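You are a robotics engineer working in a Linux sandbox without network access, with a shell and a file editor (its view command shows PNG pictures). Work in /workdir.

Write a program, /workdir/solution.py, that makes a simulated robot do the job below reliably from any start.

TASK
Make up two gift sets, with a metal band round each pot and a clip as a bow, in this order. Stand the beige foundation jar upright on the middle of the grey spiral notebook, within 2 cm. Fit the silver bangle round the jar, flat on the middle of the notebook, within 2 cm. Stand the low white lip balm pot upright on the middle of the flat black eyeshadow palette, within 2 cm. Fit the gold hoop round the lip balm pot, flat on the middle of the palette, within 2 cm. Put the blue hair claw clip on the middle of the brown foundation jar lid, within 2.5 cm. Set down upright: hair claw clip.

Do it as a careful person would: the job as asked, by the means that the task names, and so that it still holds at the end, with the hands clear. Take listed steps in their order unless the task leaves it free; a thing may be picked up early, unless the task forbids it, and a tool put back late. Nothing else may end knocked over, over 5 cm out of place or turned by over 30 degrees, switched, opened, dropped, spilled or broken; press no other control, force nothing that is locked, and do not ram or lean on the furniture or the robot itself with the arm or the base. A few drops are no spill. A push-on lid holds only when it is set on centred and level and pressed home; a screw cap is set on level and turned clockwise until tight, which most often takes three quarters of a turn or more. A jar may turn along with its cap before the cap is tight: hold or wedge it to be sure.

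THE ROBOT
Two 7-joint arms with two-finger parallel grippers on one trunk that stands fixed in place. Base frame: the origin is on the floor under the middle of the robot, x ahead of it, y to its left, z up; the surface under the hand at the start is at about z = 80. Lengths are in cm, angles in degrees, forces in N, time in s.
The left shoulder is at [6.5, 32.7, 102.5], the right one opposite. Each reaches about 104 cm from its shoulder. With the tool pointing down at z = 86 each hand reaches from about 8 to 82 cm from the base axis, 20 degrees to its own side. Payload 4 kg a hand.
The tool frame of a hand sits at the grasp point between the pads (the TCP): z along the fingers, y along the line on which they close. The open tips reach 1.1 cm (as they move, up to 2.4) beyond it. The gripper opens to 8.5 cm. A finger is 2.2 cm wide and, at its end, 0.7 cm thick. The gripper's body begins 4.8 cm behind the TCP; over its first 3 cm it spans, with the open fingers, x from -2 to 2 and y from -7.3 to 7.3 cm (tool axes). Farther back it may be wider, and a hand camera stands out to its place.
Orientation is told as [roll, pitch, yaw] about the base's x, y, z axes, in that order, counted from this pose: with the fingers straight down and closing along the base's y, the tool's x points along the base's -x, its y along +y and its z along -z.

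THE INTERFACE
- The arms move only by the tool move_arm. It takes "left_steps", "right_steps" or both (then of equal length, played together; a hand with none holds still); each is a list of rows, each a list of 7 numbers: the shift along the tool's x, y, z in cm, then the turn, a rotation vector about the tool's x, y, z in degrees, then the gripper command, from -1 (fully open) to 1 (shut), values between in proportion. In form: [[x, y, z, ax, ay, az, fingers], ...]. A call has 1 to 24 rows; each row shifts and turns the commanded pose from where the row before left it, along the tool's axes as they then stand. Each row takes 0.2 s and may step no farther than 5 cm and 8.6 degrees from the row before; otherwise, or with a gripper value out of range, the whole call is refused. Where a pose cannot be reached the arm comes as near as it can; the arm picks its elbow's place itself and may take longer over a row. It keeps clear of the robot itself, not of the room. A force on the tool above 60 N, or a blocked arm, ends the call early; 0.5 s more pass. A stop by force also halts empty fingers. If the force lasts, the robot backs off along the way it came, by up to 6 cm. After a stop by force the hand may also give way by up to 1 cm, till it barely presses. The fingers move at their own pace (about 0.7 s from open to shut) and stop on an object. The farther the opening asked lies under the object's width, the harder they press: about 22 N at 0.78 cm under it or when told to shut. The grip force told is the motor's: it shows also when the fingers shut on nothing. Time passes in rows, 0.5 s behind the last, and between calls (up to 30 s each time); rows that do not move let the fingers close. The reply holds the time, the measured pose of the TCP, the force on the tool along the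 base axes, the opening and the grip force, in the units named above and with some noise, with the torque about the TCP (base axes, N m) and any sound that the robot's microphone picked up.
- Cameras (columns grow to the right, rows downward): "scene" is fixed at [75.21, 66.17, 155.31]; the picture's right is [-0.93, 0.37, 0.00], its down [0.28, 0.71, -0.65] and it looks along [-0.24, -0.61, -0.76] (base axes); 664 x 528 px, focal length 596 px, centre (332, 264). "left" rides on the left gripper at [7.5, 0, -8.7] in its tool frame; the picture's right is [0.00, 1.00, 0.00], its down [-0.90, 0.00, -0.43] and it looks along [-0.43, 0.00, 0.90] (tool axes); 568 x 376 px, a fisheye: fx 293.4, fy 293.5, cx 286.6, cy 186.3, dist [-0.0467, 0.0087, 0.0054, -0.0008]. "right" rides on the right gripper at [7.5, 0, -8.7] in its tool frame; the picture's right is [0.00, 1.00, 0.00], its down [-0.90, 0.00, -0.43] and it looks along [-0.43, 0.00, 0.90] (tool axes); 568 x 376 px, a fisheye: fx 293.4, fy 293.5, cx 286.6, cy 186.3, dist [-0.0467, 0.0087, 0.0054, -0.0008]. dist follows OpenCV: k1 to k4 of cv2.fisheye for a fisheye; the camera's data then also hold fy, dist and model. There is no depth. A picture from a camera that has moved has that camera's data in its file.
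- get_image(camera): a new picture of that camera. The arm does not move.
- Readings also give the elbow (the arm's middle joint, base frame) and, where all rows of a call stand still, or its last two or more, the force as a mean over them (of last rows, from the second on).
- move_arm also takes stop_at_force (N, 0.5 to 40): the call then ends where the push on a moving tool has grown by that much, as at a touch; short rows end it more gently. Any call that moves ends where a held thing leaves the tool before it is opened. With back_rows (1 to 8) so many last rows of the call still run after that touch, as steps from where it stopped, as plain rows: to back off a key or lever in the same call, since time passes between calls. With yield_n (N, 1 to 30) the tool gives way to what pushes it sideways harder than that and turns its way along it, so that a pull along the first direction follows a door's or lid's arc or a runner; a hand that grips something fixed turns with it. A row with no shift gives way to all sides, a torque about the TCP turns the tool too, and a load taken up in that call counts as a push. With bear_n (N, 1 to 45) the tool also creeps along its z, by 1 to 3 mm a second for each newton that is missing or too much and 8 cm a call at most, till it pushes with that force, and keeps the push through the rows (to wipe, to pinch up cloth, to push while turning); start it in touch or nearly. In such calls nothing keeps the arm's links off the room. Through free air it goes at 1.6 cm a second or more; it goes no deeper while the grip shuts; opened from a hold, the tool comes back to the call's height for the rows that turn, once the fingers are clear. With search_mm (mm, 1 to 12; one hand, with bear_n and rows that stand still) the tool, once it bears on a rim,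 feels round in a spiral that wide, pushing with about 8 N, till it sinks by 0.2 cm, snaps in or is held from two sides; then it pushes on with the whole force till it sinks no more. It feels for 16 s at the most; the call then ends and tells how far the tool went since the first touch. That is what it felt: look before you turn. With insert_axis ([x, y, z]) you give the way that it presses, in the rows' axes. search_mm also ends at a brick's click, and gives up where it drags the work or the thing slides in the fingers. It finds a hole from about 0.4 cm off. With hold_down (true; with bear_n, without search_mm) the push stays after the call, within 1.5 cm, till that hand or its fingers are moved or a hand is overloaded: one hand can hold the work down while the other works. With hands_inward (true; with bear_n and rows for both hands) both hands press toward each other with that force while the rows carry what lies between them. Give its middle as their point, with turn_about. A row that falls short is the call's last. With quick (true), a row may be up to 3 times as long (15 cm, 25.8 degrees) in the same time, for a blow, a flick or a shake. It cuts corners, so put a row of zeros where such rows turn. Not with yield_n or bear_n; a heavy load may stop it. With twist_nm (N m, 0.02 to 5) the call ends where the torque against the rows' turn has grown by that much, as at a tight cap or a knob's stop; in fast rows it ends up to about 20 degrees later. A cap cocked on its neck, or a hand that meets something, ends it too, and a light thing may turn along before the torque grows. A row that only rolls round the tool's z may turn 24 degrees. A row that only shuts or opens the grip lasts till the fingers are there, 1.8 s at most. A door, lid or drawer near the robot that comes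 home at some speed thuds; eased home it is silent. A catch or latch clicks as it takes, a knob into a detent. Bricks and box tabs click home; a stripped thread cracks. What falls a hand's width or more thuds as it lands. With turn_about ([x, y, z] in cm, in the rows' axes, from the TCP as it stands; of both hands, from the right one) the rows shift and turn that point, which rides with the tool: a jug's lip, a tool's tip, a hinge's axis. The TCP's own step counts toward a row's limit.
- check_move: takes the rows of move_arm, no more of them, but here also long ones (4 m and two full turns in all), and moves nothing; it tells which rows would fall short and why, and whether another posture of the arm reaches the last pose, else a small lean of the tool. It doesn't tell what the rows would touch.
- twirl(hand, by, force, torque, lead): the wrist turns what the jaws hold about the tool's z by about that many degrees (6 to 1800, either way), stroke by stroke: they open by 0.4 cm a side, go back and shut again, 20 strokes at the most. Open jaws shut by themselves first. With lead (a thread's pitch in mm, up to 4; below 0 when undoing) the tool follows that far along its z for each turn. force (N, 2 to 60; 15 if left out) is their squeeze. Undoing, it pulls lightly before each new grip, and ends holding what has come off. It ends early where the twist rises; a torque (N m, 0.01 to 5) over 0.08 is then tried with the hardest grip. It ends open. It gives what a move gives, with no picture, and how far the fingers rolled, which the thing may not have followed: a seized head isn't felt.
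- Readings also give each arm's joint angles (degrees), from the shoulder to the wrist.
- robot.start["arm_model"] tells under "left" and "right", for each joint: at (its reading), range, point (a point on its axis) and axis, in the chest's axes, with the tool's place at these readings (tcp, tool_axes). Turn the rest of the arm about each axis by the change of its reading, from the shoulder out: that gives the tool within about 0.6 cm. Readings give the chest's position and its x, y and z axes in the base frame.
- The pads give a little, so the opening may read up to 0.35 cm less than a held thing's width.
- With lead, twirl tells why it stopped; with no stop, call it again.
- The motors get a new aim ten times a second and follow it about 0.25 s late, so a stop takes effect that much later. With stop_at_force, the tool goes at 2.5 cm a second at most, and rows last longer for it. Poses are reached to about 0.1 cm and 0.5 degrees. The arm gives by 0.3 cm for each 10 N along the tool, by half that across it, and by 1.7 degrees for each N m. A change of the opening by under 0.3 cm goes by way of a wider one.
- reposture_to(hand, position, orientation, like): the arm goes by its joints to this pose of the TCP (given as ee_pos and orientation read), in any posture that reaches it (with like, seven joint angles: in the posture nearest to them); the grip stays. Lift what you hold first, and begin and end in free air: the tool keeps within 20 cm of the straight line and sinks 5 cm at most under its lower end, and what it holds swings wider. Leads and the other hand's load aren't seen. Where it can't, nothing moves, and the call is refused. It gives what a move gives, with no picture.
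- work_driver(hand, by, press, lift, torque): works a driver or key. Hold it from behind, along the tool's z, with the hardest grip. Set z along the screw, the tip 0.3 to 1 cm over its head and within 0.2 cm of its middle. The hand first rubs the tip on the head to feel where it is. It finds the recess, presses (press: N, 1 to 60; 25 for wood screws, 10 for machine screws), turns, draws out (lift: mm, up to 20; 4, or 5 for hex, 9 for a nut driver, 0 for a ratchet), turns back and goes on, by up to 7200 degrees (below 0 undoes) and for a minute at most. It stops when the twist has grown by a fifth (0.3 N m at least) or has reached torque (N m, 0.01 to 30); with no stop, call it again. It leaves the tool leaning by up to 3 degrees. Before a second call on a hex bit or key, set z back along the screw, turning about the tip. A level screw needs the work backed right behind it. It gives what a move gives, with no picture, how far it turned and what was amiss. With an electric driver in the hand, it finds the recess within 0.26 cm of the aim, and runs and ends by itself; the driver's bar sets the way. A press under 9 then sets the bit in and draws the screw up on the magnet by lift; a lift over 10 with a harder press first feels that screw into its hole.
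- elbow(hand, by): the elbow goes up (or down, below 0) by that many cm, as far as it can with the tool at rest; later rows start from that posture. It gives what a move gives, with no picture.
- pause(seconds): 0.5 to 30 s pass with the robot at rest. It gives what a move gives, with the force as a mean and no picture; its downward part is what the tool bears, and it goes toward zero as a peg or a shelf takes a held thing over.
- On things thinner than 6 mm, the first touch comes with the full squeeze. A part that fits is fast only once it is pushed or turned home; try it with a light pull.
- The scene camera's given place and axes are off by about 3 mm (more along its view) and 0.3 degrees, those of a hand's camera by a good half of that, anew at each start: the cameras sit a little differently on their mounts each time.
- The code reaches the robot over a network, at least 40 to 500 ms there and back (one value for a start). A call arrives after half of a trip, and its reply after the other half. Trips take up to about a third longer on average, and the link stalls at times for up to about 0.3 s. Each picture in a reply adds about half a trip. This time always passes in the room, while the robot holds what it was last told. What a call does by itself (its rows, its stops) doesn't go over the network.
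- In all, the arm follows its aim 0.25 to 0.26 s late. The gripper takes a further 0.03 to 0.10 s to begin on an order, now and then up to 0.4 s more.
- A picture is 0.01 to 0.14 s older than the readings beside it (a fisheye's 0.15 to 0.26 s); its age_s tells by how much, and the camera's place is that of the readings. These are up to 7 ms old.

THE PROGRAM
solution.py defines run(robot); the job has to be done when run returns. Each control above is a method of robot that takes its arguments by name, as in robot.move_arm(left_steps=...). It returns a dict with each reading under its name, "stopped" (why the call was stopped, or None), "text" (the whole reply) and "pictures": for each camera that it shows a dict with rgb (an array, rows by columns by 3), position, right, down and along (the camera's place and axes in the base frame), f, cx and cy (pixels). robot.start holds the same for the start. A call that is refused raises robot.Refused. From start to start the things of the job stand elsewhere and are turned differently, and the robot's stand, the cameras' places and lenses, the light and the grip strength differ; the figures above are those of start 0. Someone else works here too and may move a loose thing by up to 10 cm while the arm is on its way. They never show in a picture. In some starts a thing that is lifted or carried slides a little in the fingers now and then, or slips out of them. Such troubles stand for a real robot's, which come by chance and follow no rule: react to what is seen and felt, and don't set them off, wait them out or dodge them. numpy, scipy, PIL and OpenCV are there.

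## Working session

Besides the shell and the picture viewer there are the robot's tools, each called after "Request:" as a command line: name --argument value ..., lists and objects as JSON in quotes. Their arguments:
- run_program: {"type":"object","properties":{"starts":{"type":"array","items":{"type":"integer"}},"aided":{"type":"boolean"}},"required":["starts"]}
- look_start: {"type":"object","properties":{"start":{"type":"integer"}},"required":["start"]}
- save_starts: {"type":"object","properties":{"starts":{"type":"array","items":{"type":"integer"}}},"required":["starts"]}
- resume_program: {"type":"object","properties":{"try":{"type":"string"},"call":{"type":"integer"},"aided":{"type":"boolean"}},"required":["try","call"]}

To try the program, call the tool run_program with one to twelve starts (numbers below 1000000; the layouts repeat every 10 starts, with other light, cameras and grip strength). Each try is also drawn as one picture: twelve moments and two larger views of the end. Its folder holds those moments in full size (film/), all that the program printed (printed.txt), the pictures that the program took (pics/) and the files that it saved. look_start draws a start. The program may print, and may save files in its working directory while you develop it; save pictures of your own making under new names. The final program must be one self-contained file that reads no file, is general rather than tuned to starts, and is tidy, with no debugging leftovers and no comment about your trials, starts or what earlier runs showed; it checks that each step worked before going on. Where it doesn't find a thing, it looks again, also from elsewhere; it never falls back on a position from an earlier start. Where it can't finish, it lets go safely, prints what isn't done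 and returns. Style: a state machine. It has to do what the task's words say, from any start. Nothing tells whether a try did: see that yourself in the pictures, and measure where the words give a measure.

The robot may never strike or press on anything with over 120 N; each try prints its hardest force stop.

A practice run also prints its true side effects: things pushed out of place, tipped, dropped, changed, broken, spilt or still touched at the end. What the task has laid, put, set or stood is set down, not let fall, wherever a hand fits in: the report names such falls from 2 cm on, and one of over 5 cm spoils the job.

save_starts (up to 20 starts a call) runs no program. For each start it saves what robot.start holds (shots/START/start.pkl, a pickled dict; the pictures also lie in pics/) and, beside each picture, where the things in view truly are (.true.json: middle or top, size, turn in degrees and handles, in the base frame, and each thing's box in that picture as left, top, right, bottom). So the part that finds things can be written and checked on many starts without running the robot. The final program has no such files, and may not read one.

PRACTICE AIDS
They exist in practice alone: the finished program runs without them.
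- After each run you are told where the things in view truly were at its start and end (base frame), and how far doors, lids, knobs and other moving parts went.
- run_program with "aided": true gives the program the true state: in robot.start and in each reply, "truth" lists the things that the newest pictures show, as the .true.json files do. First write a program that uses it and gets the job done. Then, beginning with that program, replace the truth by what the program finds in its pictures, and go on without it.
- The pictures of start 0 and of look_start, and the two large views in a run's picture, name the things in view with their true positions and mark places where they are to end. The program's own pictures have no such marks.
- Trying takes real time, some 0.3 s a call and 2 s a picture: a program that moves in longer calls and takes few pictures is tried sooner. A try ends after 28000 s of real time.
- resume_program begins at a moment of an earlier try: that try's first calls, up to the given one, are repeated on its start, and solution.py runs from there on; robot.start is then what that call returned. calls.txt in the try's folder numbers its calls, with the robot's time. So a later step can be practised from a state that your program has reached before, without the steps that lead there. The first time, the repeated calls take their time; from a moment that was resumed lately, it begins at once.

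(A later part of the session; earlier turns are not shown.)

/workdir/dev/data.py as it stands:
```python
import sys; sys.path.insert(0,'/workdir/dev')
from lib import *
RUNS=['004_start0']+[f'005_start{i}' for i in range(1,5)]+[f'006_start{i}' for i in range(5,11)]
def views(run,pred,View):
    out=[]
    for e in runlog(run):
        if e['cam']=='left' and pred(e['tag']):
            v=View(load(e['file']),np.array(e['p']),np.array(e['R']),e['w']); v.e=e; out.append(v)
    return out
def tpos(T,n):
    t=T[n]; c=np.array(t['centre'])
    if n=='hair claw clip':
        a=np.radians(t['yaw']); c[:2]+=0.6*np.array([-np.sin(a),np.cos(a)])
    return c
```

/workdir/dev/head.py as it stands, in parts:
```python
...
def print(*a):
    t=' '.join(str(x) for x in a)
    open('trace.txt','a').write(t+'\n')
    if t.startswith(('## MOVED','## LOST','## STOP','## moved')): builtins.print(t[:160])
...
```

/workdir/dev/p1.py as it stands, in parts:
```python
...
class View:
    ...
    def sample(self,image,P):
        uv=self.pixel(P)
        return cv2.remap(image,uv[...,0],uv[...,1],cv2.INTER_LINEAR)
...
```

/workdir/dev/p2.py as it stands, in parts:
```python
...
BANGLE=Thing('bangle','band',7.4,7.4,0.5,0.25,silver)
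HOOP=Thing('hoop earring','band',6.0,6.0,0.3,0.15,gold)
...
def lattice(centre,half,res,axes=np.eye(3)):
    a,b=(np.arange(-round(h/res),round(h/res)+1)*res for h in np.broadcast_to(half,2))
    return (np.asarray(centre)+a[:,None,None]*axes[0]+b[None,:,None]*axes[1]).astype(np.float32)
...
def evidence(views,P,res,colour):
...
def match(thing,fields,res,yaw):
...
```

```bash
cd /workdir; cat > dev/t_clasp.py <<'E'
import sys,time; sys.path.insert(0,'dev')
from data import *
from p2 import *
def clasp(th,v,c,base):
    a=np.radians(np.arange(0,360,2.)); r=th.width/2-th.height/2+np.linspace(-1,1,15)*(th.height/2+0.15)
    P=np.stack([c[0]+r*np.cos(a)[:,None],c[1]+r*np.sin(a)[:,None],np.full((180,15),base+th.face)],-1)
    strip=v.sample(v.rgb,P); ok=v.sample(v.clear.astype(np.float32),P).min(1)>0.99
    k=6
    before,after=np.roll(strip,k,0),np.roll(strip,-k,0)
    odd=np.maximum(np.minimum(strip-before,strip-after),0)+np.maximum(np.minimum(before-strip,after-strip),0)
    s=ndimage.uniform_filter1d(odd.mean((1,2)),3,mode='wrap')*(ok&np.roll(ok,k)&np.roll(ok,-k))
    i=s.argmax(); far=np.abs((np.arange(180)-i+90)%180-90)>5
    return 2.*i,s[i]/s[far].max()
TH={t.name:t for t in (BANGLE,HOOP)}
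for r in RUNS+['007_start8','007_start9','008_start8','009_start2','009_start3']:
    out=[]
    for v in views(r,lambda t:t.split(' ')[0] in('hover','pre') and t.split(' ',1)[1] in TH,View):
        tg,n=v.e['tag'].split(' ',1); th=TH[n]; t=v.e['truth'][n]
        if t['tilt']!=0 or t['centre'][2]>80.4: continue
        c=np.array(t['centre']); P=lattice([*c[:2],80+th.face],th.width/2+1.5,0.05); F=evidence([v],P,0.05,th.colour)
        s=match(th,F,0.05,0)[0]; k=np.unravel_index(s.argmax(),s.shape)
        a,q=clasp(th,v,P[k],80); out.append('%s%s %+d(%.1f)'%(tg[0],n[0],(a-t['yaw']+180)%360-180,q))
    print(r,*out)
E
python dev/t_clasp.py
```

```text
004_start0 hb -1(1.4) pb +1(2.1) hh +2(1.4) ph +1(3.3)
005_start1 hb -1(5.0) pb -1(5.6) hh -1(2.6) ph -1(4.5)
005_start2 hb +0(1.0) pb +0(1.4) hh +0(3.3) ph -2(5.9)
005_start3 hb +2(4.6) pb -4(1.0) hh -1(2.8) ph -1(7.5)
005_start4 hb +1(2.0) pb +1(3.3) hb +2(2.9) pb +0(2.8) hb +2(2.4) pb +2(3.3) hh +108(1.2) ph +2(3.8)
006_start5 hb +1(4.3) pb +1(2.1) hh +0(2.5) ph +20(1.0) hh -2(3.2) ph -2(3.3)
006_start6 hb +0(3.7) pb +0(5.5) hb +1(4.9) pb +1(7.8) hh -1(3.0) ph +102(1.5) hh +0(2.9) ph +2(1.2)
006_start7 hb +3(1.1) pb +1(1.9) hh +0(2.2) ph -2(2.8) hh -3(1.7) ph -3(2.5) hh -1(1.4) ph -4(2.7) hh -2(2.1) ph -2(2.9)
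006_start8 hb +0(4.1) pb +2(5.1) hh -1(4.5) ph +1(2.8)
006_start9 hb +1(6.9) pb -3(1.5) hh +1(2.4) ph +1(6.3) hh +2(2.4) ph +0(5.2) hh +0(2.4) ph +0(7.6)
006_start10 hb +3(2.2) pb +3(2.0) hh +2(1.9) ph +2(2.9)
007_start8 pb +6(1.4) pb +0(3.9) pb -2(3.8) ph +1(2.1) ph -2(1.9) ph +0(2.3)
007_start9 pb -3(2.8) pb +1(7.2) pb +3(3.7) pb +13(1.0) ph +3(10.9)
008_start8 ph +1(2.6) pb +6(1.8)
009_start2 ph -2(5.9) pb +78(1.0)
009_start3 ph -1(7.0) pb +8(1.3)
```

```bash
cd /workdir; ls; ls dev runs; wc -l dev/*.py
```

```text
dev
pics
runs
shots
solution.py
start0
v
dev:
aided2.py
base.py
data.py
exp1_body.py
exp2_body.py
exp3_body.py
head.py
lib.py
mont.py
p1.py
p2.py
p3.py
t_cal.py
t_clasp.py
t_glob.py
t_loc.py
t_map.py

runs:
002_start0
003_start2
004_start0
005_start1
005_start2
005_start3
005_start4
006_start10
006_start5
006_start6
006_start7
006_start8
006_start9
007_start8
007_start9
008_start8
008_start9
009_start2
009_start3
  163 dev/aided2.py
   44 dev/base.py
   14 dev/data.py
   57 dev/exp1_body.py
   57 dev/exp2_body.py
   57 dev/exp3_body.py
   58 dev/head.py
   54 dev/lib.py
    9 dev/mont.py
   42 dev/p1.py
   56 dev/p2.py
   29 dev/p3.py
   35 dev/t_cal.py
   23 dev/t_clasp.py
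   23 dev/t_glob.py
   32 dev/t_loc.py
   12 dev/t_map.py
  765 total
```

```bash
cd /workdir/dev; cat p1.py p2.py p3.py
```

```text
import numpy as np, cv2
from scipy import ndimage
from scipy.spatial.transform import Rotation
TABLE_Z=80.0
UP=np.array([0,0,1.])
def tip_depth(width):
    return np.sqrt(5.75**2-(width/2-0.55)**2)-3.32
def finger_boxes(width):
    y, z = width/2, tip_depth(width)
    one = [(-1.1, 1.1, y, y+0.85, z-1.9, z),
           (-1.1, 1.1, y, y+1.3, z-3.8, z-1.9),
           (-1.9, 1.9, y+0.4, y+3.1, z-5.6, z-3.8),
           (-1.9, 1.9, 0.5*y+1.0, max(y+3.1,6.3), -9.0, z-5.6)]
    return one + [(x0,x1,-y1,-y0,z0,z1) for x0,x1,y0,y1,z0,z1 in one] + [(-1.9,1.9,-2.6,2.6,-9.0,-4.8)]
def box_points(box, step):
    axes=[np.linspace(lo,hi,int(np.ceil((hi-lo)/step))+1) for lo,hi in zip(box[::2],box[1::2])]
    return np.stack(np.meshgrid(*axes,indexing='ij'),-1).reshape(-1,3)
class View:
    def __init__(self, picture, p, R, width):
        self.origin=np.array(picture['position'],np.float32)
        self.axes=np.array([picture['right'],picture['down'],picture['along']],np.float32)
        self.focal=np.array([picture['f'],picture['fy']],np.float32); self.centre=np.array([picture['cx'],picture['cy']],np.float32)
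        self.dist=[float(k) for k in picture['dist']]
        self.raw=np.asarray(picture['rgb'],np.float32)/255
        h,w=self.raw.shape[:2]
        hidden=(np.hypot(*np.meshgrid(np.arange(w)-self.centre[0],np.arange(h)-self.centre[1]))>1.0*self.focal[0]).astype(np.uint8)
        for b in finger_boxes(width):
            cv2.fillConvexPoly(hidden,cv2.convexHull(np.round(self.pixel(p+box_points(b,1.0)@R.T)).astype(np.int32)),1)
        self.clear=cv2.dilate(hidden,np.ones((7,7),np.uint8))==0
        px=self.raw[self.clear]; l=px.mean(1); level=np.percentile(l,90)
        m=(px.max(1)<0.98)&(l>0.7*level)&(np.ptp(px,axis=1)<0.15*l)
        cast=np.median(px[m]/l[m,None],0) if m.sum()>500 else 1
        self.rgb=np.minimum(self.raw/(cast*level),1).astype(np.float32)
    def sample(self,image,P):
        uv=self.pixel(P)
        return cv2.remap(image,uv[...,0],uv[...,1],cv2.INTER_LINEAR)
    def pixel(self,P):
        d=(np.asarray(P,np.float32)-self.origin)@self.axes.T
        r=np.hypot(d[...,0],d[...,1])+1e-6
        th=np.minimum(np.arctan2(r,d[...,2]),1.5); t2=th*th; k=self.dist
        s=th*(1+t2*(k[0]+t2*(k[1]+t2*(k[2]+t2*k[3]))))/r
        return self.centre+self.focal*d[...,:2]*s[...,None]
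from p1 import *
from collections import namedtuple
def ramp(x,lo,hi): return np.clip((x-lo)/(hi-lo),0,1)
def shades(rgb):
    light=rgb.mean(-1); return light,(rgb[...,0]-rgb[...,1])/(light+0.03),(rgb[...,2]-rgb[...,1])/(light+0.03)
def maroon(l,r,b): return ramp(r,0.08,0.25)*ramp(l,0.65,0.45)*ramp(b,-0.25,-0.1)*ramp(b-0.4*r,0.08,0.0)
def white(l,r,b): return ramp(l,0.6,0.8)*ramp(np.hypot(r,b),0.14,0.07)
def blue(l,r,b): return ramp(b,0.08,0.15)*ramp(r-0.1*b,0.04,-0.01)*ramp(r,-0.25,-0.15)*ramp(l,0.2,0.3)
def grey(l,r,b): return ramp(b-r,0.03,0.07)*ramp(b-r,0.25,0.17)*ramp(l,0.25,0.35)*ramp(l,0.92,0.82)*ramp(r,0.04,0.01)
def black(l,r,b): return ramp(l,0.5,0.28)*ramp(np.hypot(r,b),0.25,0.12)
def gold(l,r,b): return ramp(r-b,0.06,0.25)*ramp(b,-0.02,-0.08)
def silver(l,r,b): return ramp(np.hypot(r,b),0.14,0.07)*ramp(l,0.97,0.85)
Thing=namedtuple('Thing','name form length width height face colour')
JAR=Thing('foundation jar','pot',4.7,4.7,6.0,5.9,maroon)
POT=Thing('lip balm pot','pot',4.5,4.5,2.6,2.5,white)
BANGLE=Thing('bangle','band',7.4,7.4,0.5,0.25,silver)
HOOP=Thing('hoop earring','band',6.0,6.0,0.3,0.15,gold)
CLIP=Thing('hair claw clip','clip',4.1,2.4,3.2,2.0,blue)
NOTEBOOK=Thing('spiral notebook','mat',23.3,18.0,1.1,1.1,grey)
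PALETTE=Thing('eyeshadow palette','mat',11.0,7.0,1.5,1.4,black)
def lattice(centre,half,res,axes=np.eye(3)):
    a,b=(np.arange(-round(h/res),round(h/res)+1)*res for h in np.broadcast_to(half,2))
    return (np.asarray(centre)+a[:,None,None]*axes[0]+b[None,:,None]*axes[1]).astype(np.float32)
def blur(a,s): return cv2.GaussianBlur(a,(0,0),s)
def evidence(views,P,res,colour):
    tot=np.zeros(P.shape[:2]+(4,),np.float32)
    for v in views:
        dist=np.linalg.norm(P-v.origin,axis=-1)
        w=cv2.erode((v.sample(v.clear.astype(np.float32),P)>0.99).astype(np.float32),np.ones((3,3)))*(30/dist)**2
        if not w.any(): continue
        grain=float(np.median(dist[w>0])/v.focal[0]); 
        img=v.sample(blur(v.rgb,max(0.5,0.4*res/grain)),P)
        s=max(grain,0.7*res)/res
        sm=blur(img,s); gx,gy=np.gradient(sm,axis=(0,1))
        c,d,m=(blur(q.sum(-1),0.7) for q in (gx*gx-gy*gy,2*gx*gy,gx*gx+gy*gy))
        k=2*int(round(2.5*s))+1
        m=cv2.dilate(m,np.ones((k,k)))+3*(0.008/s)**2
        tot+=np.dstack([c/m,d/m,colour(*shades(img)),np.ones_like(m)]).astype(np.float32)*w[...,None]
    seen=(tot[...,3]>0).astype(np.float32)
    return [tot[...,i]/(tot[...,3]+1e-6) for i in range(3)]+[seen]
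def outline_distance(thing,xy,yaw):
    if thing.form in('pot','band'): return np.hypot(xy[...,0],xy[...,1])-thing.width/2
    c,s=np.cos(np.radians(yaw)),np.sin(np.radians(yaw))
    return np.maximum(abs(xy[...,0]*c+xy[...,1]*s)-thing.length/2,abs(xy[...,1]*c-xy[...,0]*s)-thing.width/2)
def match(thing,fields,res,yaw):
    d=outline_distance(thing,lattice([0,0,0],np.hypot(thing.length,thing.width)/2*(1 if thing.form in('mat','clip') else .71)+1.3,res),yaw)
    nx,ny=np.gradient(d/res); line=lambda at: np.exp(-0.5*((d-at)/(0.6*res))**2)
    c,s,col,seen=fields
    corr=lambda f,k: cv2.filter2D(f,-1,(k/1).astype(np.float32),borderType=cv2.BORDER_CONSTANT)
    mean=lambda f,k: corr(f,k)/np.maximum(corr(seen,k),0.5*k.sum())
    if thing.form=='band':
        rim=line(0.04)+line(-thing.height-0.04); inner=line(-thing.height/2); outer=line(0.5)+line(-thing.height-0.5)
    else:
        rim=line(0); inner=1.0*(d<0); outer=1.0*((d>0.2)&(d<1.2))
    edge=(corr(c,rim*(nx*nx-ny*ny))+corr(s,rim*2*nx*ny))/np.maximum(corr(seen,rim),0.5*rim.sum())
    return edge,mean(col,inner),mean(col,outer)
from p2 import *
def bare_table(view,least,steep,dim):
    l,r,b=shades(blur(view.rgb,0.8))
    m=(view.clear&(l>dim)&(np.hypot(r,b)<0.06)&(np.hypot(*np.gradient(l))<steep)).astype(np.uint8)
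    m=cv2.morphologyEx(m,cv2.MORPH_OPEN,np.ones((3,3)))
    n,lab,st,_=cv2.connectedComponentsWithStats(m,connectivity=4)
    area=st[:,cv2.CC_STAT_AREA]; area[0]=0
    return ((area>=min(least,area.max()))&(area>0))[lab].astype(np.float32)
CELL=0.4
GRID=lattice([65,15,80],(45,55),CELL)
def table_outline(views):
    seen=sum(v.sample(bare_table(v,1e9,0.012,0.68),GRID)>0.9 for v in views)>=1
    lab,n=ndimage.label(seen); big=lab==np.argmax(np.bincount(lab.ravel())[1:])+1
    hull=cv2.convexHull(cv2.findNonZero(big.astype(np.uint8)))
    return cv2.fillConvexPoly(np.zeros(big.shape,np.uint8),hull,1)>0
def carve(views,table,least,steep,dim,need):
    Z=np.arange(0,36,0.5); cells=GRID[table]
    P=cells[:,None]+Z[None,:,None].astype(np.float32)*UP.astype(np.float32)
    votes=np.zeros(P.shape[:2],np.uint8)
    for v in views:
        m=bare_table(v,least,steep,dim)>0
        uv=np.round(v.pixel(P)).astype(int); ok=(uv>=0).all(-1)&(uv<m.shape[::-1]).all(-1)&(P[...,2]<v.origin[2]-5)
        hit=v.origin+(P-v.origin)*((80-v.origin[2])/np.minimum(P[...,2]-v.origin[2],-1))[...,None]
        ij=np.round((hit[...,:2]-GRID[0,0,:2])/CELL).astype(int); ok&=(ij>=0).all(-1)&(ij<table.shape).all(-1)
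        ok[ok]=m[uv[ok][:,1],uv[ok][:,0]]&table[ij[ok][:,0],ij[ok][:,1]]
        votes+=ok
    free=np.cumsum(votes,1)>=need if False else votes>=need
    H=np.full(table.shape,40.); H[table]=np.where(free.any(1),Z[free.argmax(1)],40)
    return H
```

```bash
cd /workdir/dev; cat lib.py data.py t_glob.py t_cal.py t_clasp.py t_map.py
```

```text
import numpy as np, cv2, json, pickle, glob
from PIL import Image
def load(path):
    c=json.load(open(path.replace('.png','.json')))
    for k in ('position','right','down','along'): c[k]=np.array(c[k],float)
    c['rgb']=np.array(Image.open(path).convert('RGB'))
    return c
def proj(c,P):
    d=np.asarray(P,float)-c['position']
    x,y,z=d@c['right'],d@c['down'],d@c['along']
    if c.get('model')=='fisheye':
        r=np.hypot(x,y)+1e-9; th=np.arctan2(r,z); k=c['dist']; t2=th*th
        s=th*(1+t2*(k[0]+t2*(k[1]+t2*(k[2]+t2*k[3]))))/r
        return np.stack([c['cx']+c['f']*x*s,c['cy']+c['fy']*y*s],-1)
    return np.stack([c['cx']+c['f']*x/z,c['cy']+c['f']*y/z],-1)
def ray(c,uv):
    uv=np.asarray(uv,float)
    x=(uv[...,0]-c['cx'])/c['f']; y=(uv[...,1]-c['cy'])/c.get('fy',c['f']); z=np.ones_like(x)
    if c.get('model')=='fisheye':
        rd=np.hypot(x,y)+1e-12; th=rd.copy(); k=c['dist']
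        for _ in range(10):
            t2=th*th; th=rd/(1+t2*(k[0]+t2*(k[1]+t2*(k[2]+t2*k[3]))))
        x,y,z=x/rd*np.sin(th),y/rd*np.sin(th),np.cos(th)
    d=x[...,None]*c['right']+y[...,None]*c['down']+z[...,None]*c['along']
    return d/np.linalg.norm(d,axis=-1,keepdims=True)
def onz(c,uv,z):
    d=ray(c,uv); return c['position']+d*((z-c['position'][2])/d[...,2])[...,None]
def ortho(c,x0,x1,y0,y1,z,res):
    # picture: up = +x, left = +y
    xs=np.arange(x1,x0,-res); ys=np.arange(y1,y0,-res)
    X,Y=np.meshgrid(xs,ys,indexing='ij')
    uv=proj(c,np.stack([X,Y,np.full_like(X,z)],-1)).astype(np.float32)
    return cv2.remap(c['rgb'],uv[...,0],uv[...,1],cv2.INTER_CUBIC)
def truth(s):
    T={}
    for c in ['scene','left','right']:
        for t in json.load(open(f'/workdir/shots/{s}/pics/000_{c}.true.json'))['things']:
            k=t['name']
            if k=='hair claw clip' and t['size'][0]<4: k='other clip'
            T[k]=t
    return T
def tri(rays):
    A=np.zeros((3,3));b=np.zeros(3)
    for o,d in rays:
        M=np.eye(3)-np.outer(d,d);A+=M;b+=M@o
    return np.linalg.solve(A,b)
def runlog(run):
    log=json.load(open(f'/workdir/runs/{run}/log.json'))
    fs=sorted(f for f in glob.glob(f'/workdir/runs/{run}/pics/*.png') if '/000_' not in f)
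    assert len(fs)==len(log),(run,len(fs),len(log))
    for e,f in zip(log,fs):
        assert e['cam'] in f
        e['file']=f; e['run']=run
    return log
import sys; sys.path.insert(0,'/workdir/dev')
from lib import *
RUNS=['004_start0']+[f'005_start{i}' for i in range(1,5)]+[f'006_start{i}' for i in range(5,11)]
def views(run,pred,View):
    out=[]
    for e in runlog(run):
        if e['cam']=='left' and pred(e['tag']):
            v=View(load(e['file']),np.array(e['p']),np.array(e['R']),e['w']); v.e=e; out.append(v)
    return out
def tpos(T,n):
    t=T[n]; c=np.array(t['centre'])
    if n=='hair claw clip':
        a=np.radians(t['yaw']); c[:2]+=0.6*np.array([-np.sin(a),np.cos(a)])
    return c
import sys,time; sys.path.insert(0,'dev')
from data import *
from p2 import *
import p2
def score(th,e,i,o):
    if th is CLIP: return i-o
    if th is POT: return e*i
    if th.form=='band': return e*(0.3+np.clip(i-o,0,0.5))/0.8
    return (e+0.3)*(i-0.5*o)/1.3
for r in RUNS:
    V=views(r,lambda t:t.startswith('survey'),View); T=V[-1].e['truth']; out=[]
    for th in (JAR,POT,BANGLE,HOOP,CLIP,NOTEBOOK,PALETTE):
        res=0.4 if th.form=='mat' else 0.15
        P=lattice([65,12,80+th.face],(35,45),res); F=evidence(V,P,res,th.colour)
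        best=None
        for yaw in ([0] if th.form in('pot','band') else range(0,180,15 if th is CLIP else 3)):
            m=match(th,F,res,yaw); s=score(th,*m)
            if best is None: best=s; M=np.array(m); Y=s*0+yaw
            else: k=s>best; best=np.where(k,s,best); M=np.where(k,m,M); Y[k]=yaw
        d=np.linalg.norm(P[...,:2]-tpos(T,th.name)[:2],axis=-1); near=d<1.5; far=d>(3 if th.form!='mat' else 8)
        k=np.unravel_index(np.argmax(np.where(near,best,-9)),d.shape); k2=np.unravel_index(np.argmax(np.where(far,best,-9)),d.shape)
        out.append('%s %.2f/%.2f e%.2f [%.2f %.2f %.2f]'%(th.name.split()[-1][:4],best[k],best[k2],d[k],*M[:,k[0],k[1]])+(' @%s'%np.round(P[k2][:2]) if best[k2]>0.7*best[k] else ''))
    print(r[4:],' | '.join(out),flush=True)
import sys,time; sys.path.insert(0,'dev')
from data import *
from p2 import *
def finger_cal(V,dy=0.0,dz=0.2):
    a=np.arange(-0.6,0.61,0.04); D=np.stack(np.meshgrid(a,a,a,indexing='ij'),-1).reshape(-1,1,3); tot=0
    for v in V:
        e=v.e; p=np.array(e['p']); R=np.array(e['R']); y=e['w']/2+dy; z=tip_depth(e['w']); pts=[];nrm=[]
        for s in(1,-1):
            for x in np.linspace(-0.9,0.6,6): pts.append([x,s*y,z]); nrm.append([0,-s,0])
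            for d in np.linspace(0.4,2.5,4): pts.append([-1.1,s*y,z-d]); nrm.append([0,-s,0])
            for d in np.linspace(0.2,0.6,6): pts.append([1.1,s*(y+d),z-dz]); nrm.append([1,0,0])
        pts=np.array(pts);nrm=np.array(nrm)*0.05; l=v.rgb.mean(-1)
        tot=tot+np.maximum(v.sample(l,p+(pts+nrm-D)@R.T)-v.sample(l,p+(pts-nrm-D)@R.T),0).mean(1)
    w=np.maximum(tot-0.93*tot.max(),0); return (w@D[:,0])/w.sum(),tot.max()/len(V)
TH={t.name:t for t in (JAR,POT,BANGLE,HOOP)}
def fit(th,V,c,base):
    res=0.04
    P=lattice([*c[:2],base+th.face],th.width/2+1.5,res); F=evidence(V,P,res,th.colour)
    near=np.linalg.norm(P[...,:2]-c[:2],axis=-1)<0.6
    s=np.where(near,match(th,F,res,0)[0],-9); k=np.unravel_index(s.argmax(),s.shape); return P[k][:2]-c[:2],s[k]
for r in RUNS:
    V=views(r,lambda t:True,View)
    d1,s1=finger_cal([v for v in V if v.e['tag'].startswith('survey')]); d2,s2=finger_cal([v for v in V if v.e['tag'].startswith('hover')][:4])
    A=[];b=[]
    for v in V:
        tg=v.e['tag'].split(' ',1)
        if tg[0] in('hover','pre','after') and tg[1] in TH and (tg[0]!='after' or TH[tg[1]].form=='pot'):
            th=TH[tg[1]]; t=v.e['truth'][th.name]
            if t['tilt'] not in(0,180) or (th.form=='band' and t['centre'][2]>80.4): continue
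            c=np.array(t['centre']); base=t['foot_top_z'][0]; e,s=fit(th,[v],c,base); R=np.array(v.e['R'])
            ray=np.array([*c[:2],base+th.face])-v.origin; J=np.array([[1,0,-ray[0]/ray[2]],[0,1,-ray[1]/ray[2]]])@R
            A.append(J); b.append(-e)
    A=np.vstack(A);b=np.concatenate(b); d=np.linalg.solve(A.T@A+0.05*np.eye(3),A.T@b)
    rms=lambda x: np.sqrt(np.mean((A@x-b)**2))
    print(r,'truth',np.round(d,2),'survey',np.round(d1,2),round(s1,2),'hover',np.round(d2,2),round(s2,2),'rms none %.3f best %.3f survey %.3f hover %.3f'%(rms(0*d),rms(d),rms(d1),rms(d2)),flush=True)
import sys,time; sys.path.insert(0,'dev')
from data import *
from p2 import *
def clasp(th,v,c,base):
    a=np.radians(np.arange(0,360,2.)); r=th.width/2-th.height/2+np.linspace(-1,1,15)*(th.height/2+0.15)
    P=np.stack([c[0]+r*np.cos(a)[:,None],c[1]+r*np.sin(a)[:,None],np.full((180,15),base+th.face)],-1)
    strip=v.sample(v.rgb,P); ok=v.sample(v.clear.astype(np.float32),P).min(1)>0.99
    k=6
    before,after=np.roll(strip,k,0),np.roll(strip,-k,0)
    odd=np.maximum(np.minimum(strip-before,strip-after),0)+np.maximum(np.minimum(before-strip,after-strip),0)
    s=ndimage.uniform_filter1d(odd.mean((1,2)),3,mode='wrap')*(ok&np.roll(ok,k)&np.roll(ok,-k))
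    i=s.argmax(); far=np.abs((np.arange(180)-i+90)%180-90)>5
    return 2.*i,s[i]/s[far].max()
TH={t.name:t for t in (BANGLE,HOOP)}
for r in RUNS+['007_start8','007_start9','008_start8','009_start2','009_start3']:
    out=[]
    for v in views(r,lambda t:t.split(' ')[0] in('hover','pre') and t.split(' ',1)[1] in TH,View):
        tg,n=v.e['tag'].split(' ',1); th=TH[n]; t=v.e['truth'][n]
        if t['tilt']!=0 or t['centre'][2]>80.4: continue
        c=np.array(t['centre']); P=lattice([*c[:2],80+th.face],th.width/2+1.5,0.05); F=evidence([v],P,0.05,th.colour)
        s=match(th,F,0.05,0)[0]; k=np.unravel_index(s.argmax(),s.shape)
        a,q=clasp(th,v,P[k],80); out.append('%s%s %+d(%.1f)'%(tg[0],n[0],(a-t['yaw']+180)%360-180,q))
    print(r,*out)
import sys,time; sys.path.insert(0,'dev')
from data import *
from p3 import *
def show(H):
    im=cv2.applyColorMap(np.clip(np.sqrt(H/40)*255,0,255).astype(np.uint8),cv2.COLORMAP_TURBO)[...,::-1]
    return cv2.resize(im[::-1,::-1][20:200,45:235],None,fx=3.3,fy=3.3,interpolation=cv2.INTER_NEAREST)
rows=[]
for r in ['006_start5','006_start9']:
    V=views(r,lambda t:t.startswith('survey') or t in('home',),View); t=time.time()
    table=table_outline(V[:6])
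    rows.append(np.hstack([show(carve(V,table,*a)) for a in ((4000,0.012,0.68,1),(300,0.03,0.62,1),(100,0.05,0.62,2))])); print(time.time()-t)
Image.fromarray(np.vstack(rows)).save('v/a.png')
```

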